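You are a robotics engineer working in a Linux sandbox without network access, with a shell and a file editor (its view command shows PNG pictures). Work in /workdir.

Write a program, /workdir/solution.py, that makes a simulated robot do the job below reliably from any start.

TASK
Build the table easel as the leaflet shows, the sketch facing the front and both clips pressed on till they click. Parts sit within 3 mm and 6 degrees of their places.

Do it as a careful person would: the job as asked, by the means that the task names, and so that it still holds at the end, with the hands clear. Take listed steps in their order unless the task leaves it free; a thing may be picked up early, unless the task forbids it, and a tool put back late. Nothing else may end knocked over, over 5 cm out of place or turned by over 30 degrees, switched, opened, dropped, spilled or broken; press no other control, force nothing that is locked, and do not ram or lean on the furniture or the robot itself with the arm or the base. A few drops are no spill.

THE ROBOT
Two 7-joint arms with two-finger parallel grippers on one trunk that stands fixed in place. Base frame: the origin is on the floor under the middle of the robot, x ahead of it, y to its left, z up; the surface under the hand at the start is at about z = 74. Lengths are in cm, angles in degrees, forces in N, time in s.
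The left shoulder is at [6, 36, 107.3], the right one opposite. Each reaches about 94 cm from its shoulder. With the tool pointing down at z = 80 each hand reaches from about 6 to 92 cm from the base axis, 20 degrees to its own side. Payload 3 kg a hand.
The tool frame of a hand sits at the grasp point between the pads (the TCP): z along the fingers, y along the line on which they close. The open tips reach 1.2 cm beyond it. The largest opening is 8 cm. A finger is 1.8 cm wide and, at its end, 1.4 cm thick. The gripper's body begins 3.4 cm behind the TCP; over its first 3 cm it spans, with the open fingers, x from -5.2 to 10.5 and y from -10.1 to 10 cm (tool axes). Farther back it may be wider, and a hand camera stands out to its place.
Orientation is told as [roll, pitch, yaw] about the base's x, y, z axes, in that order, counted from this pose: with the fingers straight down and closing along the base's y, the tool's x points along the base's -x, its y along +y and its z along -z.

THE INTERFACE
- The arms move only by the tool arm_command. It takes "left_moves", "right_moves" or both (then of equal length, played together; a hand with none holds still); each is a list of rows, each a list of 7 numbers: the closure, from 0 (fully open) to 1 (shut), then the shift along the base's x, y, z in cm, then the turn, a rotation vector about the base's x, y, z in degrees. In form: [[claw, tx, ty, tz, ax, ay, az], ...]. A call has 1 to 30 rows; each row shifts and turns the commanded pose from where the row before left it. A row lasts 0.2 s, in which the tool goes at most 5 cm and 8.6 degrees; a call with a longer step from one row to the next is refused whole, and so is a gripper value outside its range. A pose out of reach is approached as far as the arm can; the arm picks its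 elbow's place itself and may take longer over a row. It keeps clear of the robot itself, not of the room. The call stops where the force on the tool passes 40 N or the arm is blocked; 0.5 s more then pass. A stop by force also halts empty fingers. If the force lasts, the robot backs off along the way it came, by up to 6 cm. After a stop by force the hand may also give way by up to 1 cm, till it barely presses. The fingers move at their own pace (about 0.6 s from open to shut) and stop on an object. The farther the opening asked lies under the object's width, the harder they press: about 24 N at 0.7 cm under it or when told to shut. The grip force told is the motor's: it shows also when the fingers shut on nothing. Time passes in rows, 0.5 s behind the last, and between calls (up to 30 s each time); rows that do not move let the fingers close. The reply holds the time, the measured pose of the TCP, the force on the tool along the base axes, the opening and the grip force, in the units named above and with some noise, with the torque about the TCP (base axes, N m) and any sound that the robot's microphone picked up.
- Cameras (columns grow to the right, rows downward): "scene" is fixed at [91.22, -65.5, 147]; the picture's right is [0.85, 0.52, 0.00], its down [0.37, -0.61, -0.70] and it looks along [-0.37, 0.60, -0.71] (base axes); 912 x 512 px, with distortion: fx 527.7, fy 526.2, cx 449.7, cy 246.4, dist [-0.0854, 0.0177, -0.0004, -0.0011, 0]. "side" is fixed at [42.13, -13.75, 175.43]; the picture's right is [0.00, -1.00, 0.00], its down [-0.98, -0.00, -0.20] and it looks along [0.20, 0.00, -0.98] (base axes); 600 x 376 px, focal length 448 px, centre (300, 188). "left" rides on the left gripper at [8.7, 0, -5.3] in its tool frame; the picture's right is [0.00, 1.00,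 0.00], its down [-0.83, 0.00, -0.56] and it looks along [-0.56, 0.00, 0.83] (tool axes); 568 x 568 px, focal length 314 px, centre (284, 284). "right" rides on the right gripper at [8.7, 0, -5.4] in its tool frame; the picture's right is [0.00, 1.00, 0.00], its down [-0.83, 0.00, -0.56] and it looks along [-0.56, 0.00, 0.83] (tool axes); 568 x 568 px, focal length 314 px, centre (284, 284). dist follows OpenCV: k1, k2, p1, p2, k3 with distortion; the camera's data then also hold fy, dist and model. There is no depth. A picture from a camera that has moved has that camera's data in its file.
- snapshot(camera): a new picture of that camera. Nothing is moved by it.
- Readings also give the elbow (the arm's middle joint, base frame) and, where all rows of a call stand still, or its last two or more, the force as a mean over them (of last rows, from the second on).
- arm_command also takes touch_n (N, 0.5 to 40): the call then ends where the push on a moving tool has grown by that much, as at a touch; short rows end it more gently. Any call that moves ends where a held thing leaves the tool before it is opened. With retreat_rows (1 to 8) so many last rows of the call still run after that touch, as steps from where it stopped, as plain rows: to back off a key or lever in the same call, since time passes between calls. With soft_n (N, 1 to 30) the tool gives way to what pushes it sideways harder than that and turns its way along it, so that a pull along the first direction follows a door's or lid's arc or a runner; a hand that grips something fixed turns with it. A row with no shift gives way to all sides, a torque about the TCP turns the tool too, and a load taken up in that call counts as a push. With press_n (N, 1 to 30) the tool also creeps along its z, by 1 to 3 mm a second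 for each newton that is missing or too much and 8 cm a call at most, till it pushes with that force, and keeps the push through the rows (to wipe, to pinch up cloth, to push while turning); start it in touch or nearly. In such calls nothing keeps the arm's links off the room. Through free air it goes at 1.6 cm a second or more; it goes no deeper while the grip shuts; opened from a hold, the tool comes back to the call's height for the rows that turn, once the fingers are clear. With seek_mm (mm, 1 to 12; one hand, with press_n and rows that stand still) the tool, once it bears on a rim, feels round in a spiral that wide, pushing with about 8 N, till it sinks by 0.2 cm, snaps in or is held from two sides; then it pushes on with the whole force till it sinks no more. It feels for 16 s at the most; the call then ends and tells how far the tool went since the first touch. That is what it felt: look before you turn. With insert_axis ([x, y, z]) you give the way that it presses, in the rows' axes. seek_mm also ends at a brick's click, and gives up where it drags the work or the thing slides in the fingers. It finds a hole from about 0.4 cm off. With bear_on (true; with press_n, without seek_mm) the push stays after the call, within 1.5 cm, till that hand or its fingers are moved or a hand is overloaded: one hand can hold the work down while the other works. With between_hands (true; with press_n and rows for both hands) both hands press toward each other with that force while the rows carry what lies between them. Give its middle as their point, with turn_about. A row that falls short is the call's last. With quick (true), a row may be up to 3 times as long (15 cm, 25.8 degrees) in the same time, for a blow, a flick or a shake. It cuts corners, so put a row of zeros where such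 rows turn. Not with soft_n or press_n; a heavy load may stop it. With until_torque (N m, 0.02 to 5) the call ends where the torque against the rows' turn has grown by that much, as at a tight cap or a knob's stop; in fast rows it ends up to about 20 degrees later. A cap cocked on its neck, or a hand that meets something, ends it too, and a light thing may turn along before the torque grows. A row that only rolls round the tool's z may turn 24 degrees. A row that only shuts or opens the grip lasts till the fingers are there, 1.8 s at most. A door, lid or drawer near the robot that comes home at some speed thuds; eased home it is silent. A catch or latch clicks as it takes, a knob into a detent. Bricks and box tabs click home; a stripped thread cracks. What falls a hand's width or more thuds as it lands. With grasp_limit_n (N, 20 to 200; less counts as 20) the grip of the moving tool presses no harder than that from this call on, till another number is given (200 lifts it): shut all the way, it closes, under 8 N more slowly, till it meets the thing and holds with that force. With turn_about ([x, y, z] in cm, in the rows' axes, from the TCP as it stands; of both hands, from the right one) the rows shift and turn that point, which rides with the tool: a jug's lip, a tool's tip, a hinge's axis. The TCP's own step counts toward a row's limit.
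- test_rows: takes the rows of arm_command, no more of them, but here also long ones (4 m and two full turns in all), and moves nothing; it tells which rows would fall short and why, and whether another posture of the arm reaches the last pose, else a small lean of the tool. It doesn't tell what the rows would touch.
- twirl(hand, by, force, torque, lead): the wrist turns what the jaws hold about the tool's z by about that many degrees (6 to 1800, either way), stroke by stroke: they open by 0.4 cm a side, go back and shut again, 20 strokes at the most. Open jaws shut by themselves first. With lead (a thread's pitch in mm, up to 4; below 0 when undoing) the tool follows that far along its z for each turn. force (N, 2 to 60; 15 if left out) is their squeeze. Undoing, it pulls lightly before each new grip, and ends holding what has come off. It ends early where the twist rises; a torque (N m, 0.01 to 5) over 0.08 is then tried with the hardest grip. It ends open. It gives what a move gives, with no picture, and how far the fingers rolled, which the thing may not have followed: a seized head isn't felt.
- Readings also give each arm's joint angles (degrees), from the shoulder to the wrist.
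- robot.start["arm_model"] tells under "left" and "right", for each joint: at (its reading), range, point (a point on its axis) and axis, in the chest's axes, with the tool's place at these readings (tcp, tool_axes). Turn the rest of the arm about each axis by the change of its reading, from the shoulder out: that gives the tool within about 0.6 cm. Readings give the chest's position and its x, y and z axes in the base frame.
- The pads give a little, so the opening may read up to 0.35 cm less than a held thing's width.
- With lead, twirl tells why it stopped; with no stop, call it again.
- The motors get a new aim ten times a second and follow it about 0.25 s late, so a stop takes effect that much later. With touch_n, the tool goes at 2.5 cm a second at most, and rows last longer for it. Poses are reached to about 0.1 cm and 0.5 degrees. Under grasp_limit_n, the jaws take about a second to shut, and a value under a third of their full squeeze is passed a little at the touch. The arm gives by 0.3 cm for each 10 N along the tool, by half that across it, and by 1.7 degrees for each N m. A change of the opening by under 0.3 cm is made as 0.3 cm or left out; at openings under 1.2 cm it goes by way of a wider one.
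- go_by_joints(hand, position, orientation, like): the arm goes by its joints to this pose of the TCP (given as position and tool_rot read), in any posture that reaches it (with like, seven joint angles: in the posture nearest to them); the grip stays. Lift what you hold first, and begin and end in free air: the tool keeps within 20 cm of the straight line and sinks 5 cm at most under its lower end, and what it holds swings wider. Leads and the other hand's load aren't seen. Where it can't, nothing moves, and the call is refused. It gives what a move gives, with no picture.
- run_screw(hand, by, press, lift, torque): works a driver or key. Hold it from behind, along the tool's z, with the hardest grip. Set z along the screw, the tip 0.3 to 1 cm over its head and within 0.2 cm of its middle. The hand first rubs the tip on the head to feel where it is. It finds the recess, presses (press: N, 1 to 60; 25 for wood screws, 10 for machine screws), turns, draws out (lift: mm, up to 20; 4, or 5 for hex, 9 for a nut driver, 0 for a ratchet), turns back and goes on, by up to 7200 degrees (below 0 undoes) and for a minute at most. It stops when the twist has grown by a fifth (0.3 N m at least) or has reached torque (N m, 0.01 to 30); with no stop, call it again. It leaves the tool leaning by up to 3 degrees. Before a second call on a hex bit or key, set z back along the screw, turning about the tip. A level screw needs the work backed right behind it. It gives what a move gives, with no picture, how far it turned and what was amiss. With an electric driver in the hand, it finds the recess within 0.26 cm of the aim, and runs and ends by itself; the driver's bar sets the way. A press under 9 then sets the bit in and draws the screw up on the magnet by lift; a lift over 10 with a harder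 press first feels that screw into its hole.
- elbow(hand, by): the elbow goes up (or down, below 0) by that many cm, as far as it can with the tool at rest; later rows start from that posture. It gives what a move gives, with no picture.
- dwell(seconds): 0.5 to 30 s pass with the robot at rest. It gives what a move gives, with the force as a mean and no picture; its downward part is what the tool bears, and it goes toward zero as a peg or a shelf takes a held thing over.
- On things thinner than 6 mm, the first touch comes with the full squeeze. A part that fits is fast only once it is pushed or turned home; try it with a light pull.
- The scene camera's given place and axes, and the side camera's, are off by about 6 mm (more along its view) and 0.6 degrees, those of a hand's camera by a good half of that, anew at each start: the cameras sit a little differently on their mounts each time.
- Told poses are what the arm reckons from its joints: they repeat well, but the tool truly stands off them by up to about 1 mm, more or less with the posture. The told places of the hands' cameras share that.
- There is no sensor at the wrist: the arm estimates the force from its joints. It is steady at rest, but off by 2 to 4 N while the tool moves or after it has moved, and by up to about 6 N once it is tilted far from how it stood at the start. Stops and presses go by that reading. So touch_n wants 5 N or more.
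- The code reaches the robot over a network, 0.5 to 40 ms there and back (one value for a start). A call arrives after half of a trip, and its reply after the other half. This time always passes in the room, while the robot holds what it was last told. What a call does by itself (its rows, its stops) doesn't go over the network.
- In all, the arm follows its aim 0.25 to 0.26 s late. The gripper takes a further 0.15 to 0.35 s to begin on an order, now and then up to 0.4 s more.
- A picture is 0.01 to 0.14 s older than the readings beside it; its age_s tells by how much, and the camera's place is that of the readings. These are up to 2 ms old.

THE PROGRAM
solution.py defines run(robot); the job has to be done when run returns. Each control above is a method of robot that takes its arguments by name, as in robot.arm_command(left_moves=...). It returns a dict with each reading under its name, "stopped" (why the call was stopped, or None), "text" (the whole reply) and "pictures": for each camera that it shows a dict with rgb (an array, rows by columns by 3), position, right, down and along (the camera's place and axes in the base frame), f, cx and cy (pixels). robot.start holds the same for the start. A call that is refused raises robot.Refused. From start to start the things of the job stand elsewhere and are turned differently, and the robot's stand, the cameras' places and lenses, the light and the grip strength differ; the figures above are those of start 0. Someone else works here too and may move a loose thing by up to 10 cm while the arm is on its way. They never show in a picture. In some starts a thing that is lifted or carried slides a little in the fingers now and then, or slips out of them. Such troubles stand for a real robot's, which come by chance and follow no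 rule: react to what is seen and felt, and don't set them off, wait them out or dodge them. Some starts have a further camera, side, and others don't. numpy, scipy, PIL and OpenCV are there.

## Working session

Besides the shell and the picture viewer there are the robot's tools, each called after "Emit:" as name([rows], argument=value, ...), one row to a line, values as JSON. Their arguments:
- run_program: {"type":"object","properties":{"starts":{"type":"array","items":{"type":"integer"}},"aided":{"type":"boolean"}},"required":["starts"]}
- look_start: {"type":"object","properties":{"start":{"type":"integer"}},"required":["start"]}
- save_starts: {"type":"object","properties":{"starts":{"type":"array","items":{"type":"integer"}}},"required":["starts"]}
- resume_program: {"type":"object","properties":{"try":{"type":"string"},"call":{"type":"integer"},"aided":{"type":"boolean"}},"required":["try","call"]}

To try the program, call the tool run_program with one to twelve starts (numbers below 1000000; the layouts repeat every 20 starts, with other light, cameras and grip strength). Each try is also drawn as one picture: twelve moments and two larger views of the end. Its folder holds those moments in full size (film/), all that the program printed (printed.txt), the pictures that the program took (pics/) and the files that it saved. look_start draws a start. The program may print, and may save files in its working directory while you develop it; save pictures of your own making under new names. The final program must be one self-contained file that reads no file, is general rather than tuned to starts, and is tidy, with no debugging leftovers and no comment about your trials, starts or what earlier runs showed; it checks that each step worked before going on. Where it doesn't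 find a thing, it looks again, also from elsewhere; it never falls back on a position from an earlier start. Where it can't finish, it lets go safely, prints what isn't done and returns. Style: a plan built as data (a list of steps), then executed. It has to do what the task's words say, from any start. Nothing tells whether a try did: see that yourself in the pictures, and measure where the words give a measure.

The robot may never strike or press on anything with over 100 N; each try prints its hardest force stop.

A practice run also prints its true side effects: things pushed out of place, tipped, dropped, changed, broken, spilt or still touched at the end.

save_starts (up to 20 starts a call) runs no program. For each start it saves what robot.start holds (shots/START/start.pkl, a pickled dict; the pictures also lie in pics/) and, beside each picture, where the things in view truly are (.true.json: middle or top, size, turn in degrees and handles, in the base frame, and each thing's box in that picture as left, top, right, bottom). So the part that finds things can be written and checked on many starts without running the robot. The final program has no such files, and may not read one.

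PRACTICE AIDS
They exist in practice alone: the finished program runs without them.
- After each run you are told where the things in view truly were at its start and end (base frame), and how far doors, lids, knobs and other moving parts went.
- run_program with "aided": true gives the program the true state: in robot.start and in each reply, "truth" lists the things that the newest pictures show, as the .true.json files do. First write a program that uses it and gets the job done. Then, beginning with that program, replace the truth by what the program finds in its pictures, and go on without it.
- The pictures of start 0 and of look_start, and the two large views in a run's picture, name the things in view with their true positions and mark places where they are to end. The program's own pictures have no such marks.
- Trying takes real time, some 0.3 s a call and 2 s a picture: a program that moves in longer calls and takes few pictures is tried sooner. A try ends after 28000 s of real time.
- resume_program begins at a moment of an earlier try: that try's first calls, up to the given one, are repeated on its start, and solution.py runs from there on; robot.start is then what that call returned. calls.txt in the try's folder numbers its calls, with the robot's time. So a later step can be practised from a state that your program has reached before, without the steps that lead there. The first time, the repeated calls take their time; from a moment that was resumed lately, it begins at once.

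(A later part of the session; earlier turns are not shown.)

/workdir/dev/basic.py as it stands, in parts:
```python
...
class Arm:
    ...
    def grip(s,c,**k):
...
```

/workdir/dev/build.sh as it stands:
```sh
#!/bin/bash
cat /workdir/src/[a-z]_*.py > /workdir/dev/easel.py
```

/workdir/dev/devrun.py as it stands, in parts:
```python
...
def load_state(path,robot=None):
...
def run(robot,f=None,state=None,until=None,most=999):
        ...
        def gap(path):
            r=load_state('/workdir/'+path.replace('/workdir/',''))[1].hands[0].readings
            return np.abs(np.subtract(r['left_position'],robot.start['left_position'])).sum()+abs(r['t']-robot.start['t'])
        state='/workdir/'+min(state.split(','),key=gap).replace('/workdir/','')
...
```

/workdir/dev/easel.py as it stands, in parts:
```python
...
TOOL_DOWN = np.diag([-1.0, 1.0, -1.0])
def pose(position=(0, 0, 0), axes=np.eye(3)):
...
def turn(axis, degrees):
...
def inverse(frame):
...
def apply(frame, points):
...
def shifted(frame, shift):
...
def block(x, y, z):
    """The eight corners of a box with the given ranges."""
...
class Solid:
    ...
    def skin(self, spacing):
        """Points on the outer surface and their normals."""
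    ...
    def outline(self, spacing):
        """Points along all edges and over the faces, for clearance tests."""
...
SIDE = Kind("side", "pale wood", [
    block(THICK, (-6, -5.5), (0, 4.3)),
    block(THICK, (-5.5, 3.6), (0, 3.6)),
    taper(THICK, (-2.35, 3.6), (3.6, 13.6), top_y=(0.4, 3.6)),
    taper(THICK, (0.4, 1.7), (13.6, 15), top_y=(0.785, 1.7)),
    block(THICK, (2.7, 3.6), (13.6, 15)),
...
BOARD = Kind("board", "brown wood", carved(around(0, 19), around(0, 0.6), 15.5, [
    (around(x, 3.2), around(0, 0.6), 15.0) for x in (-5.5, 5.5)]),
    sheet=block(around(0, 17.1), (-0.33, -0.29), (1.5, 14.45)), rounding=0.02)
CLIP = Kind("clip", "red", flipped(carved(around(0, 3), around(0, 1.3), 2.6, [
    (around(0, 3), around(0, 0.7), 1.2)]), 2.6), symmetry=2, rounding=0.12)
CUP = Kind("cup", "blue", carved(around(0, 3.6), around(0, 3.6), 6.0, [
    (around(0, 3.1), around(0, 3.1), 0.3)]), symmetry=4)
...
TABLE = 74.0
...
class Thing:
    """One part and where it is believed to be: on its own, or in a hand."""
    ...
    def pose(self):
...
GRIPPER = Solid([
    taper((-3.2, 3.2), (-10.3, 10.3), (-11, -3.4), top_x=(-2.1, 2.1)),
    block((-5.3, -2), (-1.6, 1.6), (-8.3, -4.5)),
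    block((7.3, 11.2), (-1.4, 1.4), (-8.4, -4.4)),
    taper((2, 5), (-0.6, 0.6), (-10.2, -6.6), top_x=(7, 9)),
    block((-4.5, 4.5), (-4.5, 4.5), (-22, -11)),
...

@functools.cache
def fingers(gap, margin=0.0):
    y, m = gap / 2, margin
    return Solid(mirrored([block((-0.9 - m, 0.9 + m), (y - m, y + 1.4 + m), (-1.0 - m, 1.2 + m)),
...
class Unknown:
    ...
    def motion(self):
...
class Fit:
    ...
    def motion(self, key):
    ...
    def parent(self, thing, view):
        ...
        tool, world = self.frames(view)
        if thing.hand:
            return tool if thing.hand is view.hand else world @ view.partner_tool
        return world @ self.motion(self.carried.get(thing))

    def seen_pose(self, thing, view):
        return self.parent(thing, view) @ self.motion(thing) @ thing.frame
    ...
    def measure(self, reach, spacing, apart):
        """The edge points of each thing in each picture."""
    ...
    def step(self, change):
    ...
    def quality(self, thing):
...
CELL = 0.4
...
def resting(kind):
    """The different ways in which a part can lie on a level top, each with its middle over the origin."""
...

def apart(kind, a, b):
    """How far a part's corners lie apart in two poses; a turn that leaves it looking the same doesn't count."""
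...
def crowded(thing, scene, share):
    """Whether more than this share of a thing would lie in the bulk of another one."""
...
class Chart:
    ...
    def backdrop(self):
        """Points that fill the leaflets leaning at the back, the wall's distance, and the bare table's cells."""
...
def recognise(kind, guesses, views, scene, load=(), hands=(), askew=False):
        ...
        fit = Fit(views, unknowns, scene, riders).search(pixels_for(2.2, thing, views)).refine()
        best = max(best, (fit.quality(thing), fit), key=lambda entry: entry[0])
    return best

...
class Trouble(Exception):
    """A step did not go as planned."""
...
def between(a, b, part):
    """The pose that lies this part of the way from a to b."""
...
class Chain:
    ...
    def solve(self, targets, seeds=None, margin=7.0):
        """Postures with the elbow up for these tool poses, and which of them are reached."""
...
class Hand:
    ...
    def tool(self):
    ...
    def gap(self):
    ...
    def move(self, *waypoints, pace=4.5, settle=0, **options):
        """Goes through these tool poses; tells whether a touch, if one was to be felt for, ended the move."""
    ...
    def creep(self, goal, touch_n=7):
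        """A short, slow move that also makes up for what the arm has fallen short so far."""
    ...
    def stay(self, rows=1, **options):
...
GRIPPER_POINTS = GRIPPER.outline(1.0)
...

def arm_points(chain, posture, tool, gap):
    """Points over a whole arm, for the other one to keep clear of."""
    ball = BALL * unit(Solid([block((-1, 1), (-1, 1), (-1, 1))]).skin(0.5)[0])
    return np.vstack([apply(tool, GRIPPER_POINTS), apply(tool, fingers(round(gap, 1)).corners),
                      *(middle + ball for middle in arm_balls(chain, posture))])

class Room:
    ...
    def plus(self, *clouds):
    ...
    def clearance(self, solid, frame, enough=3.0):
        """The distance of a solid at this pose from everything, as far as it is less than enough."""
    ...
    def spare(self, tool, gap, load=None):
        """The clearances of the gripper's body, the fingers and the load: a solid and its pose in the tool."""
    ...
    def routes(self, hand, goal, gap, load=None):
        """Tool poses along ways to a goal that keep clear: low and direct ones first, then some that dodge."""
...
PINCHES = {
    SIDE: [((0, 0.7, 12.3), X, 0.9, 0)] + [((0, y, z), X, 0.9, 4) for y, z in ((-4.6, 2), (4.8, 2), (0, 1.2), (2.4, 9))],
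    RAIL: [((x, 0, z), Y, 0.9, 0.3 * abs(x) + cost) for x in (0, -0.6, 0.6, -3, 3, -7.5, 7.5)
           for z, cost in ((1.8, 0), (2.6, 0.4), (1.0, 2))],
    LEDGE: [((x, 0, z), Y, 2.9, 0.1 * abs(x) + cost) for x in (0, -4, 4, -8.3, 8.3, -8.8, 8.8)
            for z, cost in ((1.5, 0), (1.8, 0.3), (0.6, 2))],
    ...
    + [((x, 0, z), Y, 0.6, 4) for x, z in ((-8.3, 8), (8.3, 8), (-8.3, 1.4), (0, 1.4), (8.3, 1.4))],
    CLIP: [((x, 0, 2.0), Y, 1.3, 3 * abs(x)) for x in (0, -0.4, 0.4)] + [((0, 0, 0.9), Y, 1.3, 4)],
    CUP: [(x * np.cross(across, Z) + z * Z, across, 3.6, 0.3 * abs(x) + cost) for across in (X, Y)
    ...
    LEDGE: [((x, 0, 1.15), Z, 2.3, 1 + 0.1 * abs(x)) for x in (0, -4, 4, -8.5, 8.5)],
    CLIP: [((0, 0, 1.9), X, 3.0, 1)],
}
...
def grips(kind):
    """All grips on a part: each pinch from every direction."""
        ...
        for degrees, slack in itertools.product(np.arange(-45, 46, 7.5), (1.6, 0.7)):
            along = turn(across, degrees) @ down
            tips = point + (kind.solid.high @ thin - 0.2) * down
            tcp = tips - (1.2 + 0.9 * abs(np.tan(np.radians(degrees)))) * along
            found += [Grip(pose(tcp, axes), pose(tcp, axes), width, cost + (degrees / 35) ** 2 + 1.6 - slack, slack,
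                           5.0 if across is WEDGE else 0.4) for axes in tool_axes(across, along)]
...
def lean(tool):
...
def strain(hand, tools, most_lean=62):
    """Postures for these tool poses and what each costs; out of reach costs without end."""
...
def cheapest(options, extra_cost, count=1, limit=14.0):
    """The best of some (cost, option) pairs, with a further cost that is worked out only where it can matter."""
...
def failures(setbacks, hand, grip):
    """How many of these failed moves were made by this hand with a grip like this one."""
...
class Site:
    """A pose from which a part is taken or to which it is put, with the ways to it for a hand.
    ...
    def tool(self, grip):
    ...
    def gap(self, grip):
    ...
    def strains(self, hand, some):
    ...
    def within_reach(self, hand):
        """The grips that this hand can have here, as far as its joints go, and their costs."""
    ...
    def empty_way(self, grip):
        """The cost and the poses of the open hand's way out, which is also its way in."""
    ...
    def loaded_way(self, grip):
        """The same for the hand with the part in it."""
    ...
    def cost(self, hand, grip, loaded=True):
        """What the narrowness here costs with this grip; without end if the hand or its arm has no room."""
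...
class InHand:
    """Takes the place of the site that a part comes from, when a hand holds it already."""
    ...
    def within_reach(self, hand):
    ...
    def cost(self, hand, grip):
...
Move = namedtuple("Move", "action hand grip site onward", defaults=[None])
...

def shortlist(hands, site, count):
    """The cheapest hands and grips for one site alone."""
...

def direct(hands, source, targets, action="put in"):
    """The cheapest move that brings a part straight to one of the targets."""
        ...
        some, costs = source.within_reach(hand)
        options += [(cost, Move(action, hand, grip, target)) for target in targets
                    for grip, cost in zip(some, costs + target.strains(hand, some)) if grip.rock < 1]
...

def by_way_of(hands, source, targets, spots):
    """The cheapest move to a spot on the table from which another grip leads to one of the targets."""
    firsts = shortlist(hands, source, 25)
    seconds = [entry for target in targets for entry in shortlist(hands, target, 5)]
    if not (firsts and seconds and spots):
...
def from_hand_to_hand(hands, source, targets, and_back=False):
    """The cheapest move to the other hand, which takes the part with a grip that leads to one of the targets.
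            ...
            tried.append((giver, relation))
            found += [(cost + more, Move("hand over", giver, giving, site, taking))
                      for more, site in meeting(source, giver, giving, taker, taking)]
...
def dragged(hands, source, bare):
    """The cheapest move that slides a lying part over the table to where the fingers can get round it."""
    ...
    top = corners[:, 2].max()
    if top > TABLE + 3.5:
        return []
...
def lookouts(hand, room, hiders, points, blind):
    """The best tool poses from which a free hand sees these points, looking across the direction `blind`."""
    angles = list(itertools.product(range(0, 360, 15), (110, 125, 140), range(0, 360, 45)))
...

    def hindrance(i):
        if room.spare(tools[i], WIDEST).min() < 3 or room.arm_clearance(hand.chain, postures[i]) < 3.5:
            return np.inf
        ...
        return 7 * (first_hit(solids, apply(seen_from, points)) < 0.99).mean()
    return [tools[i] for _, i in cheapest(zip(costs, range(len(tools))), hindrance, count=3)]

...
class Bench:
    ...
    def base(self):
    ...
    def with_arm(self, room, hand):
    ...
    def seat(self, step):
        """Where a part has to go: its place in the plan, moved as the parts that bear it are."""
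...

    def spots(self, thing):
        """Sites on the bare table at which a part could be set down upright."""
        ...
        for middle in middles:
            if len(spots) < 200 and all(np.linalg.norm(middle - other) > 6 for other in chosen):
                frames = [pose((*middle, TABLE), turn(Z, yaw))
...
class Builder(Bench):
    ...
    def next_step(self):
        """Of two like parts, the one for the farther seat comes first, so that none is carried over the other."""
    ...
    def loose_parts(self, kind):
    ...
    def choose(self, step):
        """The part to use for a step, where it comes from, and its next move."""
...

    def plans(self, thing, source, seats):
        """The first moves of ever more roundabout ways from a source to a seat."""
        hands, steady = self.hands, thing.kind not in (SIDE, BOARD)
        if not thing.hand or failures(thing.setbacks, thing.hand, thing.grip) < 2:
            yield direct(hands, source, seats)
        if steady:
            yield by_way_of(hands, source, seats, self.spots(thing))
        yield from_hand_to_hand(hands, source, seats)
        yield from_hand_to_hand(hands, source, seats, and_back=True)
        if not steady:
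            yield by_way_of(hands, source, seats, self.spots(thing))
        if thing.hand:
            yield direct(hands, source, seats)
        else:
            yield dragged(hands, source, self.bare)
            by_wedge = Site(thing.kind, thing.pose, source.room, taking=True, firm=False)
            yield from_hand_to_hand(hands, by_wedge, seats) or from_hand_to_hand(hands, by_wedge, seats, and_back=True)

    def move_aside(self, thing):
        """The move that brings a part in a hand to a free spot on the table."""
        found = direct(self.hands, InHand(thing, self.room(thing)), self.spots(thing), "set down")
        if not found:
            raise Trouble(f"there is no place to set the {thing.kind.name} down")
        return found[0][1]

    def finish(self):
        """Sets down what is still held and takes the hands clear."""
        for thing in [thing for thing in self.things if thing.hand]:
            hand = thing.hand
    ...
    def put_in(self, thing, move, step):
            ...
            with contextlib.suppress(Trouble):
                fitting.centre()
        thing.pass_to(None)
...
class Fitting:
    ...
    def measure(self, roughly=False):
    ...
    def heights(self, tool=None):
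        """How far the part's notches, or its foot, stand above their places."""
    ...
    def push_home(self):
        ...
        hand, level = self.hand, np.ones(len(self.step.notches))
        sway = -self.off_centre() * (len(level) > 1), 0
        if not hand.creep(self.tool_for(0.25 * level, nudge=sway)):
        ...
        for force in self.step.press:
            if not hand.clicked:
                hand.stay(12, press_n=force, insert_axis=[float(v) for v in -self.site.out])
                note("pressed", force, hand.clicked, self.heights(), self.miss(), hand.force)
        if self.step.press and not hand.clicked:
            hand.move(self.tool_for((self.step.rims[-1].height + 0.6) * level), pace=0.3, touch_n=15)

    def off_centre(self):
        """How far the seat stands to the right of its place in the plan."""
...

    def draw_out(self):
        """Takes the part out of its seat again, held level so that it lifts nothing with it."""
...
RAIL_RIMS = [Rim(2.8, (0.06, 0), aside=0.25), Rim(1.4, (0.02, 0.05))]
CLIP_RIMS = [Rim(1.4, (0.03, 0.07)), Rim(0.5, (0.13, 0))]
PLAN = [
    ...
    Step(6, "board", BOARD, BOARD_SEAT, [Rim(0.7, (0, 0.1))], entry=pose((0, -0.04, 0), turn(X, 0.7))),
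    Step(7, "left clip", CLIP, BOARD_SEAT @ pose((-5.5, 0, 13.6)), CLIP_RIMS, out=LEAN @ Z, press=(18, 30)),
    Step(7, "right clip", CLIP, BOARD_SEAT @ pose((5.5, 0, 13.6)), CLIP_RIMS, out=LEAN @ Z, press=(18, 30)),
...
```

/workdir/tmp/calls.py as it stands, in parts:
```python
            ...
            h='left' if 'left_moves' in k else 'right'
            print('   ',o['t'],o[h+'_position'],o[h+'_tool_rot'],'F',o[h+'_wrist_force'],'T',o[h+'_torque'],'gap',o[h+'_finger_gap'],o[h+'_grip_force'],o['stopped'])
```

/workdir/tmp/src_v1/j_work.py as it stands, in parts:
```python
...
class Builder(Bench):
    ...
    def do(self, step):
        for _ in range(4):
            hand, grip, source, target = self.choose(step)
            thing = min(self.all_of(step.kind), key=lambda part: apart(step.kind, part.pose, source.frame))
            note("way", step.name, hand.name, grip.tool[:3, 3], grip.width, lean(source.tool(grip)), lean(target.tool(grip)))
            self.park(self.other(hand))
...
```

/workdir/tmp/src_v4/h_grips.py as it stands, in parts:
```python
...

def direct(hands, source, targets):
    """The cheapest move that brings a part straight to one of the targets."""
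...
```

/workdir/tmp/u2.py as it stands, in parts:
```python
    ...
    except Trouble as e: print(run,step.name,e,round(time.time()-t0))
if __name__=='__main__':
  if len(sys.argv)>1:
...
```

```bash
cd /workdir; cat > tmp/w4.py <<'E'
import sys,glob; sys.path.insert(0,'/workdir/tmp')
from diag import *
import easel
for a in sys.argv[1:]:
    run,n=a.split(':'); run='runs/'+run; n=int(n)
    b,view=state(run,n); step=b.next_step(); t,src,m=b.choose(step)
    L=[l.split() for l in open(run+'/log.txt')]
    c=[int(w[0]) for w in L if len(w)>3 and w[2]=='at' and int(w[0])>n][:2]
    view(c[0]); t.hand,t.grip,t.frame=m.hand,m.grip,inverse(m.grip.tool)
    d=pickle.load(open(run+'/spy.pkl','rb'))
    print(a,step.name,m.hand.name,m.site.tool(m.grip)[:3,3],[(x[1],x[3]['text'][:150] if x[1]=='test_rows' else '') for x in d['calls'] if c[0]<x[0]<c[1]][:2],c)
    hand=m.hand; watcher=hand.partner; lowest=m.site.tool(m.grip)
    posture = hand.chain.solve([lowest], [hand.posture])[0][0]
    room = b.with_arm(b.room(), hand).plus(arm_points(hand.chain, posture, lowest, hand.gap))
    hiders = [(thing.kind.solid, thing.pose) for thing in b.things if thing is not t]+[(GRIPPER, lowest), (fingers(round(hand.gap, 1)), lowest)]
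    points = apply(shifted(b.seat(step), step.rims[-1].height * m.site.out), step.kind.outline[::5])
    t0=time.time(); T=lookouts(watcher, room, hiders, points, lowest[:3, 0]); print('  ',[x[:3,3] for x in T],time.time()-t0)
    r=b.with_arm(b.room(),hand)
    for x in T[:1]:
        print('  routes',len(list(r.routes(watcher,x,8.0)))); route(b,watcher,x,(0,112,128))
E
python3 tmp/w4.py 037_start47:51 037_start45:213 037_start45:248 037_start45:329 037_start49:269 037_start50:100 2>&1 | cut -c1-420
```

```text
037_start47:51 left side left [40.99  9.89 87.13] [] [64, 65]
   [array([18.95, 16.58, 95.51]), array([18.01, 10.64, 95.51]), array([55.04,  2.26, 95.66])] 1.2370734214782715
  routes 0
goal [18.95 16.58 95.51] [  99.19   21.69   -6.66  114.93  -53.14   80.36 -171.27] True from [ 36.04 -55.95 112.96] [ -5.9 -39.  -22.9 143.3 -14.6  74.1 -20.1]
 ends [3. 3. 3.] 49.074155266624395 [3. 3. 3.] 6.798507080052831
  0 [ True  True] [-4.34 -0.63  3.   -6.41] [53 64  0 61] 79 (np.float64(-4.34), 'arm')
  112 [ True  True] [-4.26 -0.54  3.   -6.39] [65 71  0 72] 91 (np.float64(-4.26), 'arm')
  128 [ True  True] [-2.42 -0.47  3.   -1.72] [100 100   0  91] 116 (np.float64(-2.42), 'arm')
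037_start45:213 ledge left [39.66  0.84 79.69] [] [228, 229]
   [array([21.94, 14.7 , 91.3 ]), array([21.49, 12.03, 91.44]), array([21.37,  9.67, 91.48])] 1.316176176071167
  routes 0
goal [21.94 14.7  91.3 ] [ 97.26  21.41  -8.46 122.98 -61.56  70.25  91.83] True from [ 36.   -55.96 112.93] [ -0.1 -40.9 -27.4 143.3 -18.2  75.  -16.7]
 ends [3. 3. 3.] 43.27711217743304 [3. 3. 3.] 6.253501259751717
  0 [ True  True] [-4.17 -0.57  3.   -6.22] [41 46  0 49] 63 (np.float64(-4.17), 'arm')
  112 [ True  True] [-4.23 -0.59  3.   -5.69] [42 39  0 41] 66 (np.float64(-4.23), 'arm')
  128 [ True  True] [-3.67 -0.54  3.   -4.36] [59 64  0 58] 81 (np.float64(-3.67), 'arm')
037_start45:248 board right [44.82  9.72 92.1 ] [] [264, 265]
   [array([31.39,  2.51, 96.52]), array([26.68,  4.66, 99.68]), array([28.57,  0.54, 99.68])] 0.8696227073669434
  routes 0
goal [31.39  2.51 96.52] [ 74.16  -7.16  -2.83 151.04 -69.97  62.42  38.83] True from [ 35.98  56.04 112.99] [ 10.5 -45.2 -35.2 142.7 -24.8  77.8 -10.6]
 ends [3. 3. 3.] 31.88142389829256 [3. 3. 3.] 6.5170798575491595
  0 [ True  True] [-4.1  -0.25  3.   -4.95] [27 29  0 25] 41 (np.float64(-4.1), 'arm')
  112 [ True  True] [-3.64 -0.67  3.   -4.89] [30 35  0 29] 51 (np.float64(-3.64), 'arm')
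  128 [ True  True] [-2.5  -0.54  3.    1.43] [54 48  0 53] 67 (np.float64(-2.5), 'arm')
037_start45:329 right clip right [45.62  4.24 94.2 ] [] [345, 346]
   [array([ 30.43,   4.04, 102.29]), array([ 28.83,  -1.09, 105.28]), array([ 30.15,   6.01, 101.52])] 1.4592986106872559
  routes 0
goal [ 30.43   4.04 102.29] [ 58.99 -27.51  -0.49 158.35 -38.8   40.29  86.67] True from [ 36.    56.02 112.95] [ 13.6 -46.8 -37.4 142.5 -26.8  78.9  -8.6]
 ends [3. 3. 3.] 35.36891437582221 [3. 3. 3.] 5.725582638153043
  0 [ True  True] [-2.11 -0.28  3.    0.27] [39 43  0 44] 55 (np.float64(-2.11), 'arm')
  112 [ True  True] [-1.67  0.05  3.    1.35] [40 40  0 41] 58 (np.float64(-1.67), 'arm')
  128 [ True  True] [-1.39 -0.54  3.    3.24] [58 47  0 64] 71 (np.float64(-1.39), 'arm')
037_start49:269 board right [52.19 -2.39 92.05] [] [284, 285]
   [array([ 28.74, -10.93, 101.92]), array([ 28.99,  -8.27, 103.42]), array([ 25.65, -15.89, 100.87])] 1.4822609424591064
  routes 0
goal [ 28.74 -10.93 101.92] [  87.53    7.6    -5.7   125.56  -60.66   76.7  -177.8 ] True from [ 35.97  55.95 112.92] [-35.1 -36.1   1.2 144.2   0.9  71.7 -34.4]
 ends [3. 3. 3.] 34.82694509498905 [3. 3. 3.] 5.875645286891761
  0 [ True  True] [-3.88  1.09  3.   -5.76] [47 49  0 44] 74 (np.float64(-3.88), 'arm')
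  112 [ True  True] [-4.03  0.05  3.   -5.41] [51 62  0 49] 84 (np.float64(-4.03), 'arm')
  128 [ True  True] [-2.73 -0.55  3.   -1.69] [94 75  0 99] 111 (np.float64(-2.73), 'arm')
037_start50:100 low rail right [45.93  5.18 78.39] [] [115, 116]
   [array([21.03, -6.21, 91.35]), array([18.42, -4.05, 95.16]), array([19.32, -6.34, 95.07])] 1.6559584140777588
  routes 0
goal [21.03 -6.21 91.35] [  83.87   -0.83   -3.96  149.99  -79.05   42.67 -156.07] True from [ 36.    56.03 112.95] [ -1.9 -40.4 -25.9 143.4 -17.4  74.6 -17.7]
 ends [3. 3. 3.] 37.33118481773583 [3. 3. 3.] 6.283851299203867
  0 [ True  True] [-4.02 -0.54  3.   -5.45] [46 48  0 55] 73 (np.float64(-4.02), 'arm')
  112 [ True  True] [-3.55 -0.62  3.   -3.31] [71 79  0 68] 107 (np.float64(-3.55), 'arm')
  128 [ True  True] [-2.46 -0.54  3.    4.32] [110  88   0 124] 131 (np.float64(-2.46), 'arm')
```

```bash
cd /workdir; cat > tmp/e2.py <<'E'
import sys; sys.path.insert(0,'/workdir/tmp')
from ed import *
sub('e','''        best = max(best, (fit.quality(thing), fit), key=lambda entry: entry[0])
''','''        if not crowded(Thing(kind, fit.motion(thing) @ thing.frame), scene, 0.4):
            best = max(best, (fit.quality(thing), fit), key=lambda entry: entry[0])
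''')
sub('h','''    """The best tool poses from which a free hand sees these points, looking across the direction `blind`."""''',
'''    """Tool poses, well apart, from which a free hand sees these points, looking across the direction `blind`."""''')
sub('h','''    def hindrance(i):
''','''    @functools.cache
    def hindrance(i):
''')
sub('h','''    return [tools[i] for _, i in cheapest(zip(costs, range(len(tools))), hindrance, count=3)]''',
'''    for _ in range(4):
        for _, i in cheapest(zip(costs, range(len(tools))), hindrance):
            costs[np.linalg.norm(tools[:, :3, 3] - tools[i, :3, 3], axis=1) < 14] = np.inf
            yield tools[i]''')
sub('k','''CLIP_RIMS = [Rim(1.4, (0.03, 0.07)), Rim(0.5, (0.13, 0))]''','''CLIP_RIMS = [Rim(1.48, (0.03, 0.07)), Rim(0.5, (0.13, 0))]''')
sub('k','''0, 13.6)), CLIP_RIMS''','''0, 13.52)), CLIP_RIMS''',2)
sub('j','''            if not hand.clicked:
                hand.stay(12''','''            if not hand.clicked and self.heights().max() < 0.22:
                hand.stay(12''')
sub('j','''            hand.move(self.tool_for((self.step.rims[-1].height + 0.6) * level), pace=0.3, touch_n=15)''',
'''            hand.move(self.tool_for((self.step.rims[-1].height + 0.6) * level), pace=0.3)''')
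sub('j','''        sway = -self.off_centre() * (len(level) > 1), 0''','''        sway = -self.off_centre(self.step) * (len(level) > 1), 0''')
between('j','    def off_centre(self):','    def draw_out','''    def off_centre(self, step):
        """How far a step's part, or else its seat, stands to the right of its place in the plan."""
        there = self.builder.seated[step.name].pose if step.name in self.builder.seated else self.seat
        return (inverse(self.builder.base.pose @ step.seat) @ there)[0, 3]

    def centre(self, step):
        """Pressing can push the board aside: slides it back to the middle by the clip that is now fast on it."""
        self.hand.stay(2)
        self.hand.aim = self.hand.tool
        for _ in range(5):
            self.measure()
            note("centre", self.off_centre(step), self.off_centre(self.step))
            if abs(self.off_centre(step)) < 0.05:
                return
            self.hand.creep(shifted(self.hand.tool, -1.4 * self.off_centre(step) * self.seat[:3, 0]))

''')
sub('j','''                fitting.centre()''','''                fitting.centre(next(other for other in PLAN if other.kind is BOARD))''')
between('i','    def spots(self, thing):',None,'''    def spots(self, thing, way=np.eye(4), count=200):
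        """Sites on the bare table, the most open ones first, at which a part could be set down this way up."""
        room, bare, solid = self.room(thing), cKDTree(self.bare), thing.kind.solid
        tall = cKDTree(room.points[room.points[:, 2] > TABLE + 3, :2])
        middles = sorted(self.bare[::23], key=lambda at: 0.15 * np.linalg.norm(at - (55, 0)) - min(tall.query(at)[0], 18))
        extent = np.vstack([block(*zip(solid.low - 1.5, solid.high + 1.5)), thing.kind.skin[::9]])
        yaws = range(0, 360 // len(thing.kind.twins) if abs(way[2, 2]) > 0.5 else 360, 22)
        chosen, spots = [], []
        for middle in middles:
            if len(spots) < count and all(np.linalg.norm(middle - other) > 6 for other in chosen):
                frames = [pose((*middle, TABLE), turn(Z, yaw)) @ way for yaw in yaws]
                frames = [frame for frame in frames if bare.query(apply(frame, extent)[:, :2])[0].max() < CELL
                          and room.clearance(solid, shifted(frame, Z)) > 0.99]
                chosen += [middle] * bool(frames)
                spots += frames
        return [Site(thing.kind, spot, room, depth=0.5) for spot in spots]
''')
sub('j','''        if thing.hand:
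            yield direct(hands, source, seats)
        else:
''','''        if thing.hand:
            yield direct(hands, source, seats)
        yield self.into_the_open(thing, source)
        if not thing.hand:
''')
between('j','    def move_aside(self, thing):','    def finish','''    def into_the_open(self, thing, source):
        """The move that brings a part to a free spot on the table, as nearly upright as its grip allows."""
        for way in sorted(resting(thing.kind), key=lambda way: -round(way[2, 2])):
            ways = [way @ twin for twin in thing.kind.twins if abs(way[2, 2]) < 0.5] or [way]
            found = direct(self.hands, source, [spot for each in ways for spot in self.spots(thing, each, 60)], "set down")
            if found:
                return found
        return []

    def move_aside(self, thing):
        found = self.into_the_open(thing, InHand(thing, self.room(thing)))
        if not found:
            raise Trouble(f"there is no place to set the {thing.kind.name} down")
        return found[0][1]

''')
E
python3 tmp/e2.py; dev/build.sh; python3 -c "
import sys; sys.path.insert(0,'dev')
from easel import *
for k in PINCHES: print(k.name,len(grips(k)),[tuple(w[2,:3].round()) for w in resting(k)])"; time python3 tmp/u2.py 037_start52:562
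```

```text
side 1000 [(np.float64(-1.0), np.float64(0.0), np.float64(0.0)), (np.float64(1.0), np.float64(0.0), np.float64(0.0))]
rail 3708 [(np.float64(0.0), np.float64(0.0), np.float64(1.0)), (np.float64(0.0), np.float64(1.0), np.float64(0.0)), (np.float64(0.0), np.float64(0.0), np.float64(-1.0))]
ledge 3292 [(np.float64(0.0), np.float64(0.0), np.float64(1.0)), (np.float64(0.0), np.float64(1.0), np.float64(0.0)), (np.float64(0.0), np.float64(-1.0), np.float64(0.0)), (np.float64(0.0), np.float64(0.0), np.float64(-1.0))]
board 1440 [(np.float64(0.0), np.float64(1.0), np.float64(0.0)), (np.float64(0.0), np.float64(-1.0), np.float64(0.0))]
clip 488 [(np.float64(0.0), np.float64(0.0), np.float64(1.0)), (np.float64(0.0), np.float64(1.0), np.float64(0.0)), (np.float64(0.0), np.float64(0.0), np.float64(-1.0)), (np.float64(-1.0), np.float64(0.0), np.float64(0.0))]
cup 2688 [(np.float64(0.0), np.float64(0.0), np.float64(1.0)), (np.float64(0.0), np.float64(1.0), np.float64(0.0)), (np.float64(0.0), np.float64(0.0), np.float64(-1.0))]
runs/037_start52 cup [71.1  2.9 75.9] set down right [0.  1.1 0.8] 30 [ 43.2 -20.8  75.8] 47.61 None 230
real	3m52.376s
user	4m0.902s
sys	0m1.192s
```

```bash
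cd /workdir; cat > tmp/e3.py <<'E'
import sys; sys.path.insert(0,'/workdir/tmp')
from ed import *
sub('i','''        yaws = range(0, 360 // len(thing.kind.twins) if abs(way[2, 2]) > 0.5 else 360, 22)
''','')
sub('i','''@ way for yaw in yaws]''','''@ way for yaw in np.arange(0, 360, 22.5)]''')
between('j','    def into_the_open(self, thing, source):','    def move_aside','''    def into_the_open(self, thing, source):
        """The move that brings a part to a free spot on the table, as nearly upright as its grip allows."""
        kind, holds = thing.kind, shortlist(self.hands, source, 25)
        lying = [way @ twin for way in resting(kind) for twin in kind.twins if abs(way[2, 2]) < 0.5]
        for ways in ([np.eye(4)], lying, [way for way in resting(kind) if way[2, 2] < -0.5]):
            found = setting_down(holds, [spot for way in ways for spot in self.spots(thing, way, 200 / len(ways))])
            if found:
                return found
        return []

''')
sub('h','''def direct(hands, source, targets, action="put in"):''','''def direct(hands, source, targets):''')
sub('h','''Move(action, hand, grip, target)''','''Move("put in", hand, grip, target)''')
sub('h','''def by_way_of(hands, source, targets, spots):''','''def setting_down(holds, spots):
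    """The cheapest move that brings a part to one of these spots with one of these holds."""
    options = [(cost + more, Move("set down", hand, grip, spot)) for cost, (hand, grip) in holds if spots
               for spot, more in zip(spots, strain(hand, [spot.tool(grip) for spot in spots])[1])]
    return cheapest(options, lambda move: move.site.cost(move.hand, move.grip), limit=24)


def by_way_of(hands, source, targets, spots):''')
E
python3 tmp/e3.py; dev/build.sh
cat > tmp/mc.py <<'E'
"""Offline: random fallen poses, then the planner's moves with ideal effects."""
import os; os.environ['OMP_NUM_THREADS']=os.environ['OPENBLAS_NUM_THREADS']='1'
import sys,glob,re,time,copy; sys.path.insert(0,'/workdir/tmp')
from diag import *
import devrun
def cases(kind):
    out=[]
    for f in sorted(glob.glob('runs/03[467]_*/log.txt')):
        seen=set()
        for l in open(f):
            w=l.split()
            if len(w)>3 and w[2]=='====' and w[-1]==kind and tuple(w[3:]) not in seen:
                seen.add(tuple(w[3:])); out.append(f.replace('log.txt',f'state_{w[0]}.pkl'))
    return out
def make(kind,seed):
    rng=np.random.default_rng(seed); C=cases(kind); f=C[rng.integers(len(C))]
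    b=devrun.load_state(f)[1]; step=b.next_step(); parts=b.loose_parts(step.kind)
    for o in parts[1:]: o.ignore=True
    t=parts[0]; room=b.room(t); ways=resting(t.kind); way=ways[rng.integers(len(ways))]
    if way[2,2]>0.5 and rng.random()<0.7: way=ways[1]
    b.bare=np.vstack([b.bare,apply(t.pose,t.kind.skin)[:,:2]]) if t.pose[2,3]<74.2 else b.bare
    bare=cKDTree(b.bare)
    for i in range(3000):
        p=t.middle()+rng.uniform(0,0.6)*(b.seat(step)[:3,3]-t.middle())+rng.normal(size=3)*(4+i/150)
        fr=pose((*p[:2],TABLE),turn(Z,rng.uniform(0,360)))@way
        if room.clearance(t.kind.solid,shifted(fr,0.3*Z))>0.1 and bare.query(apply(fr,t.kind.skin[::5])[:,:2])[0].max()<3.0 and not crowded(Thing(t.kind,fr),[o for o in b.things if o is not t],0): break
    else: return None
    t.frame=fr; t.hand=None
    own=b.loose_parts; b.loose_parts=lambda k:[x for x in own(k) if not hasattr(x,'ignore')]
    for h in b.hands:
        tool=pose((36,56*h.outward,113),TOOL_DOWN); h.readings[h.name+'_position']=tool[:3,3]; h.readings[h.name+'_tool_rot']=[0,0,0]
    return f,b,step,t
def play(b,step,t):
    acts=[]
    for i in range(6):
        try: _,src,m=b.choose(step)
        except Trouble: return acts+['FAIL']
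        acts.append(m.action+('*' if m.grip.rock>1 else ''))
        if m.action=='put in': return acts
        if m.action=='hand over':
            h=m.hand.partner; tool=m.site.tool(m.onward)
            h.readings[h.name+'_position']=tool[:3,3]; h.readings[h.name+'_tool_rot']=Rotation.from_matrix(tool[:3,:3]@TOOL_DOWN).as_euler('xyz',degrees=True)
            t.hand,t.grip,t.frame=h,m.onward,inverse(m.onward.tool)
        else: t.hand,t.frame=None,m.site.frame; acts[-1]+=str(t.frame[2,:3].round().astype(int))
    return acts+['LOOP']
if __name__=='__main__':
    for kind in sys.argv[1].split(','):
        for seed in (range(int(sys.argv[2]),int(sys.argv[3])) if len(sys.argv)>3 else map(int,sys.argv[2].split(','))):
            c=make(kind,seed)
            if c:
                f,b,step,t=c; t0=time.time(); head=f'{kind} {seed} {f[5:16]} {t.middle()[:2].round()} {t.pose[2,:3].round().astype(int)}'
                print(head,*play(b,step,t),round(time.time()-t0),flush=True)
E
(python3 tmp/mc.py cup,ledge 0 16 > tmp/mc1.txt 2>&1 &) ; (python3 tmp/mc.py clip,rail,side 0 12 > tmp/mc2.txt 2>&1 &); sleep 570; cat tmp/mc1.txt tmp/mc2.txt
```

```text
cup 0 037_start51 [ 59. -25.] [0 1 0] put in 2
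cup 1 036_start39 [33. -7.] [0 1 0] hand over put in 29
cup 2 037_start51 [ 58. -30.] [0 1 0] put in 1
cup 3 037_start50 [36.  1.] [0 1 0] hand over put in 34
cup 4 037_start48 [ 67. -17.] [ 0  0 -1] hand over put in 27
cup 5 037_start45 [31. -8.] [ 0  0 -1] hand over put in 29
cup 6 036_start38 [ 50. -17.] [0 1 0] put in 3
cup 7 037_start54 [ 43. -37.] [0 1 0] hand over put in 23
cup 8 037_start48 [ 63. -34.] [0 0 1] set down[0 0 1] put in 21
cup 9 036_start37 [45.  0.] [ 0  0 -1] hand over put in 29
cup 10 037_start49 [ 35. -10.] [ 0  0 -1] hand over put in 34
cup 11 034_start29 [ 42. -12.] [0 1 0] FAIL 16
cup 12 037_start44 [71. 15.] [0 0 1] put in 12
cup 13 037_start53 [ 45. -28.] [ 0  0 -1] hand over put in 33
cup 14 034_start30 [ 29. -17.] [ 0  0 -1] hand over put in 36
cup 15 037_start54 [ 44. -21.] [ 0  0 -1] hand over put in 33
ledge 0 037_start51 [79.  6.] [ 0 -1  0] hand over put in 8
ledge 1 036_start36 [37.  9.] [ 0 -1  0] hand over put in 11
ledge 2 037_start50 [33. -0.] [0 1 0] hand over put in 10
ledge 3 037_start49 [38.  6.] [0 1 0] hand over put in 10
ledge 4 037_start45 [30.  5.] [ 0  0 -1] hand over put in 13
ledge 5 037_start44 [40. -4.] [ 0  0 -1] hand over put in 11
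ledge 6 036_start35 [ 42. -16.] [ 0 -1  0] hand over put in 10
ledge 7 037_start54 [37. -6.] [ 0 -1  0] hand over put in 11
ledge 8 037_start45 [33.  2.] [0 1 0] hand over put in 11
ledge 9 036_start34 [32. -2.] [ 0  0 -1] hand over put in 12
ledge 10 037_start48 [55. -8.] [ 0  0 -1] hand over put in 13
ledge 11 034_start25 [31.  1.] [0 1 0] hand over put in 10
ledge 12 036_start41 [36.  2.] [0 1 0] hand over put in 10
ledge 13 037_start52 [ 43. -17.] [ 0  0 -1] hand over put in 11
ledge 14 034_start25 [31.  0.] [ 0  0 -1] hand over put in 12
ledge 15 037_start53 [ 41. -21.] [ 0 -1  0] hand over hand over put in 17
clip 0 037_start51 [ 63. -20.] [ 0  0 -1] set down[ 0  0 -1] hand over put in 11
clip 1 036_start39 [ 49. -15.] [ 0  0 -1] drag[ 0  0 -1] set down[ 0  0 -1] set down[ 0  0 -1] hand over put in 26
clip 2 037_start51 [ 68. -25.] [0 1 0] hand over hand over put in 10
clip 3 037_start50 [38. -8.] [0 1 0] hand over hand over put in 8
clip 4 037_start48 [75. -8.] [-1  0  0] set down[-1  0  0] set down[-1  0  0] set down[-1  0  0] set down[-1  0  0] set down[-1  0  0] set down[-1  0  0] LOOP 38
clip 5 037_start45 [42. -8.] [-1  0  0] set down[-1  0  0] set down[-1  0  0] put in 14
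clip 6 036_start38 [ 53. -19.] [ 0  0 -1] hand over put in 5
clip 7 037_start54 [ 53. -17.] [ 0  0 -1] set down[ 0  0 -1] hand over put in 10
clip 8 037_start48 [ 68. -22.] [0 1 0] set down[0 1 0] put in 5
clip 9 036_start37 [ 54. -24.] [-1  0  0] set down[-1  0  0] set down[-1  0  0] set down[-1  0  0] set down[-1  0  0] set down[-1  0  0] set down[-1  0  0] LOOP 40
clip 10 037_start49 [ 52. -30.] [-1  0  0] drag[-1  0  0] set down[-1  0  0] set down[-1  0  0] set down[-1  0  0] set down[-1  0  0] set down[-1  0  0] LOOP 42
clip 11 034_start29 [ 54. -25.] [0 1 0] hand over put in 4
rail 0 037_start50 [30. 34.] [0 1 0] hand over put in 11
rail 1 036_start36 [69. 28.] [0 1 0] hand over put in 9
rail 2 037_start50 [29. 32.] [0 1 0] hand over put in 13
rail 3 037_start49 [41. 31.] [0 1 0] hand over put in 12
rail 4 037_start45 [30. 20.] [ 0  0 -1] hand over put in 13
rail 5 036_start43 [50. 10.] [ 0  0 -1] hand over put in 12
rail 6 036_start35 [46. 20.] [0 1 0] hand over put in 12
rail 7 037_start54 [35. 14.] [0 1 0] hand over put in 14
rail 8 037_start45 [25. 31.] [0 0 1] put in 1
rail 9 036_start34 [47.  6.] [ 0  0 -1] hand over put in 12
rail 10 037_start48 [58. 21.] [ 0  0 -1] hand over put in 13
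rail 11 034_start24 [34. 26.] [0 1 0] hand over hand over put in 21
side 0 037_start50 [69. 36.] [1 0 0] hand over put in 5
side 1 036_start37 [78.  5.] [1 0 0] FAIL 3
side 2 037_start50 [60. 17.] [-1  0  0] FAIL 5
side 3 037_start49 [60.  7.] [-1  0  0] hand over put in 4
side 4 037_start46 [71. 24.] [1 0 0] FAIL 5
side 5 037_start44 [73. 22.] [1 0 0] hand over put in 6
side 6 036_start36 [68. 17.] [1 0 0] hand over put in 6
side 7 037_start54 [77. 22.] [1 0 0] drag[1 0 0] hand over put in 14
side 8 037_start45 [66. 35.] [-1  0  0] hand over put in 3
side 9 036_start35 [76.  5.] [1 0 0] hand over put in 4
side 10 037_start47 [67. 40.] [1 0 0] hand over put in 3
side 11 034_start24 [41. 40.] [-1  0  0] hand over put in 6
```

```bash
cd /workdir; cat > tmp/e4.py <<'E'
import sys; sys.path.insert(0,'/workdir/tmp')
from ed import *
between('h','def shortlist(hands, site, count):','def direct(','''def shortlist(hands, site, count, way=None):
    """The cheapest hands and grips for one site alone; if a way up is given, such as can set the part down so."""
    options = [(cost, (hand, grip)) for hand in hands for grip, cost in zip(*site.within_reach(hand))
               if way is None or fits_on_table(way @ grip.tool, grip.width)]
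    return cheapest(options, lambda option: site.cost(*option), count)


def fits_on_table(tool, gap):
    """Whether a hand at this pose over a level top leans little enough and keeps off that top."""
    return lean(tool) < 56 and min(apply(tool, solid.corners)[:, 2].min() for solid in (GRIPPER, fingers(gap))) > 0.05


''')
between('h','def setting_down(holds, spots):','def by_way_of','''def setting_down(hands, source, way, spots):
    """The cheapest move that sets a part down this way up at one of these spots."""
    options = [(cost + more, Move("set down", hand, grip, spot))
               for cost, (hand, grip) in shortlist(hands, source, 25, way) if spots
               for spot, more in zip(spots, strain(hand, [spot.tool(grip) for spot in spots])[1])]
    return cheapest(options, lambda move: move.site.cost(move.hand, move.grip), limit=24)


''')
sub('h','''    firsts = shortlist(hands, source, 25)
    seconds = [entry for target in targets for entry in shortlist(hands, target, 5)]''','''    firsts = shortlist(hands, source, 25, np.eye(4))
    seconds = [entry for target in targets for entry in shortlist(hands, target, 5, np.eye(4))]''')
between('j','    def into_the_open(self, thing, source):','    def move_aside','''    def into_the_open(self, thing, source):
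        """The move that brings a part to a free spot on the table, as nearly upright as its grip allows."""
        ways = [way @ twin for way in resting(thing.kind) for twin in thing.kind.twins]
        for group in ([np.eye(4)], *([way for way in ways if round(way[2, 2]) == up] for up in (0, -1))):
            found = [entry for way in group for entry in setting_down(self.hands, source, way, self.spots(thing, way, 100))]
            if found:
                return [min(found, key=lambda entry: entry[0])]
        return []

''')
sub('h','''for x in (0, -0.4, 0.4)] + [((0, 0, 0.9), Y, 1.3, 4)],''','''for x in (0, -0.4, 0.4, -0.9, 0.9)] + [((0, 0, 0.9), Y, 1.3, 4)],''')
E
python3 tmp/e4.py; dev/build.sh
cat > tmp/plot.py <<'E'
import sys; sys.path.insert(0,'/workdir/tmp')
from mc import *
def plan_view(b,t,s=4):
    im=np.full((100*s,130*s,3),255,np.uint8); P=lambda p:np.int32(np.c_[(65-p[:,1])*s,(112-p[:,0])*s])
    for x,y in P(b.bare): im[max(y-1,0):y+1,max(x-1,0):x+1]=(200,235,200)
    for p in b.backdrop[np.argsort(-b.backdrop[:,2])]: cv2.circle(im,tuple(map(int,P(p[None])[0])),2,(int(60+(p[2]-74)*6),)*3,-1)
    for o in sorted(b.things,key=lambda o:(o is t,o.middle()[2])):
        for e in apply(o.pose,o.kind.edges): q=P(e); cv2.line(im,tuple(map(int,q[0])),tuple(map(int,q[1])),(255,0,0) if o is t else (0,0,160),1)
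    return im
if __name__=='__main__':
    ims=[]
    for a in sys.argv[1:]:
        k,s=a.split(':'); f,b,step,t=make(k,int(s)); im=plan_view(b,t); cv2.putText(im,a,(4,16),0,.6,(0,0,0),1); ims.append(im)
    grid(ims,min(len(ims),2))
E
python3 tmp/plot.py side:1 side:2 side:4 cup:11
(python3 tmp/mc.py cup 1,3,4,11 > tmp/mc1.txt 2>&1 &) ; python3 tmp/mc.py clip 0 12 > tmp/mc2.txt 2>&1;  cat tmp/mc1.txt tmp/mc2.txt
```

```text
cup 1 036_start39 [33. -7.] [0 1 0] hand over put in 25
cup 3 037_start50 [36.  1.] [0 1 0] hand over put in 33
cup 4 037_start48 [ 67. -17.] [ 0  0 -1] hand over put in 28
cup 11 034_start29 [ 42. -12.] [0 1 0] FAIL 18
clip 0 037_start51 [ 63. -20.] [ 0  0 -1] set down[ 0  0 -1] hand over put in 12
clip 1 036_start39 [ 49. -15.] [ 0  0 -1] drag[ 0  0 -1] set down[ 0  0 -1] hand over put in 26
clip 2 037_start51 [ 68. -25.] [0 1 0] hand over hand over put in 10
clip 3 037_start50 [38. -8.] [0 1 0] set down[0 1 0] set down[0 1 0] put in 13
clip 4 037_start48 [75. -8.] [-1  0  0] set down[-1  0  0] set down[-1  0  0] set down[-1  0  0] set down[-1  0  0] set down[-1  0  0] set down[-1  0  0] LOOP 50
clip 5 037_start45 [42. -8.] [-1  0  0] set down[-1  0  0] put in 9
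clip 6 036_start38 [ 53. -19.] [ 0  0 -1] set down[ 0  0 -1] hand over put in 15
clip 7 037_start54 [ 53. -17.] [ 0  0 -1] set down[ 0  0 -1] set down[ 0  0 -1] set down[ 0  0 -1] set down[ 0  0 -1] set down[ 0  0 -1] set down[ 0  0 -1] LOOP 49
clip 8 037_start48 [ 68. -22.] [0 1 0] set down[0 1 0] put in 5
clip 9 036_start37 [ 54. -24.] [-1  0  0] set down[-1  0  0] set down[-1  0  0] set down[-1  0  0] set down[-1  0  0] set down[-1  0  0] set down[-1  0  0] LOOP 55
clip 10 037_start49 [ 52. -30.] [-1  0  0] drag[-1  0  0] set down[-1  0  0] set down[-1  0  0] set down[-1  0  0] set down[-1  0  0] set down[-1  0  0] LOOP 47
clip 11 034_start29 [ 54. -25.] [0 1 0] hand over put in 5
```

View /workdir/tmp/a.png

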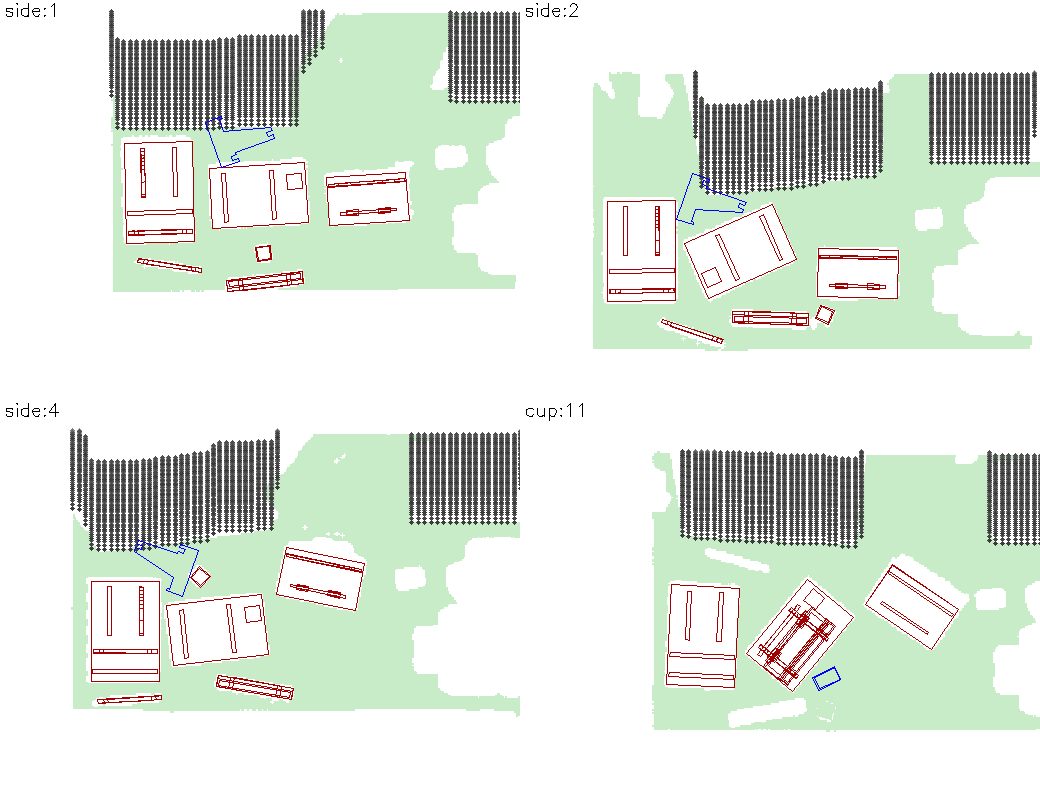

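```bash
cd /workdir; cat > tmp/e5.py <<'E'
import sys; sys.path.insert(0,'/workdir/tmp')
from ed import *
sub('h','''            along = turn(across, degrees) @ down
            tips = point + (kind.solid.high @ thin - 0.2) * down
            tcp = tips - (1.2 + 0.9 * abs(np.tan(np.radians(degrees)))) * along
''','''            along, slant = turn(across, degrees) @ down, np.tan(np.radians(degrees))
            tips = point + (kind.solid.high @ thin - 0.2) * down + 1.2 * slant * np.cross(across, down)
            tcp = tips - (1.2 + 0.9 * abs(slant)) * along
''')
sub('h','''    if top > TABLE + 3.5:''','''    if top > TABLE + 4.5:''')
E
python3 tmp/e5.py; dev/build.sh; cat > tmp/w5.py <<'E'
import sys; sys.path.insert(0,'/workdir/tmp')
from mc import *
for seed in (2,4):
    f,b,step,t=make('clip',seed); room=b.room(t); src=Site(CLIP,t.pose,room,taking=True)
    if seed==4: t.frame=b.spots(t,resting(CLIP)[3])[0].frame; src=Site(CLIP,t.pose,room,taking=True)
    sp=b.spots(t); print(len(sp))
    gs=[g for g in grips(CLIP) if fits_on_table(g.tool,g.width) and fits_on_table(resting(CLIP)[1 if seed==2 else 3]@g.tool,g.width)]; print(len(gs),[g.tool[:3,3] for g in gs[:3]])
    for g in gs[:4]: print([round(src.strains(h,[g])[0],1) for h in b.hands],room.spare(src.tool(g),src.gap(g)),src.empty_way(g)[0],src.loaded_way(g)[0],'|',sp[0].empty_way(g)[0],sp[0].loaded_way(g)[0])
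    print(len(shortlist(b.hands,src,25,np.eye(4))), setting_down(b.hands,src,np.eye(4),sp)[:1] and 'ok')
E
python3 tmp/w5.py
```

```text
213
0 []
0 []
210
0 []
0 []
```

```bash
cd /workdir; cat > tmp/e6.py <<'E'
import sys; sys.path.insert(0,'/workdir/tmp')
from ed import *
sub('g','''    return np.vstack([apply(tool, GRIPPER_POINTS), apply(tool, fingers(round(gap, 1)).corners),
''','''    return np.vstack([apply(tool, GRIPPER_POINTS), apply(tool, finger_points(round(gap, 1))),
''')
sub('g','''def arm_points(''','''@functools.cache
def finger_points(gap):
    return fingers(gap).outline(0.4)


def arm_points(''')
sub('h','''    CLIP: [((0, 0, 1.9), X, 3.0, 1)],''','''    CLIP: [((0, 0, z), X, 3.0, 1) for z in (1.3, 1.9)] + [((0, 0, 1.3), Z, 2.6, 1)],
    CUP: [((0, 0, 3.0), Z, 6.0, 3)],''')
sub('h','''def by_way_of(hands, source, targets, spots):''','''def by_way_of(hands, source, targets, way, spots):''')
sub('h','''    firsts = shortlist(hands, source, 25, np.eye(4))
    seconds = [entry for target in targets for entry in shortlist(hands, target, 5, np.eye(4))]''','''    firsts = shortlist(hands, source, 25, way)
    seconds = [entry for target in targets if firsts for entry in shortlist(hands, target, 5, way)]''')
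between('j','    def plans(self, thing, source, seats):','    def move_aside','''    def plans(self, thing, source, seats):
        """The first moves of ever more roundabout ways from a source to a seat."""
        hands, steady = self.hands, thing.kind not in (SIDE, BOARD)
        if not thing.hand or failures(thing.setbacks, thing.hand, thing.grip) < 2:
            yield direct(hands, source, seats)
        if steady:
            yield by_way_of(hands, source, seats, np.eye(4), self.spots(thing, np.eye(4)))
        yield from_hand_to_hand(hands, source, seats)
        yield from_hand_to_hand(hands, source, seats, and_back=True)
        for way in ways_up(thing.kind, 0) if steady else [np.eye(4)]:
            yield by_way_of(hands, source, seats, way, self.spots(thing, way))
        if thing.hand:
            yield direct(hands, source, seats)
        yield self.into_the_open(thing, source)
        if not thing.hand:
            yield dragged(hands, source, self.bare)
            by_wedge = Site(thing.kind, thing.pose, source.room, taking=True, firm=False)
            yield from_hand_to_hand(hands, by_wedge, seats) or from_hand_to_hand(hands, by_wedge, seats, and_back=True)

    def into_the_open(self, thing, source):
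        """The move that brings a part to a free spot on the table, as nearly upright as its grip allows."""
        for ways in ([np.eye(4)], ways_up(thing.kind, 0), ways_up(thing.kind, -1)):
            found = [entry for way in ways for entry in setting_down(self.hands, source, way, self.spots(thing, way))]
            if found:
                return [min(found, key=lambda entry: entry[0])]
        return []

''')
sub('i','''    def spots(self, thing, way=np.eye(4), count=200):''','''    def spots(self, thing, way):''')
sub('i','''len(spots) < count''','''len(spots) < 200''')
sub('e','''def apart(kind, a, b):''','''def ways_up(kind, upright):
    """The same with those that look alike, as far as the part lies (0) or stands on its head (-1) in them."""
    return [way @ twin for way in resting(kind) for twin in kind.twins if round(way[2, 2]) == upright]


def apart(kind, a, b):''')
E
python3 tmp/e6.py; dev/build.sh
sed -i "s|acts.append(m.action+('\*' if m.grip.rock>1 else ''))|acts.append(m.action+('*' if m.grip.rock>1 else '')+f'({m.grip.width:.1f})')|" tmp/mc.py
(python3 tmp/mc.py clip 12 24 > tmp/mc1.txt 2>&1; python3 tmp/mc.py cup 11 >> tmp/mc1.txt 2>&1 ) & python3 tmp/mc.py clip 0 12 > tmp/mc2.txt 2>&1; wait; cat tmp/mc1.txt tmp/mc2.txt
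```

```text
Still running in the background as job /tmp/bash_jobs.1000/719207d75451 (pid 10776).
```

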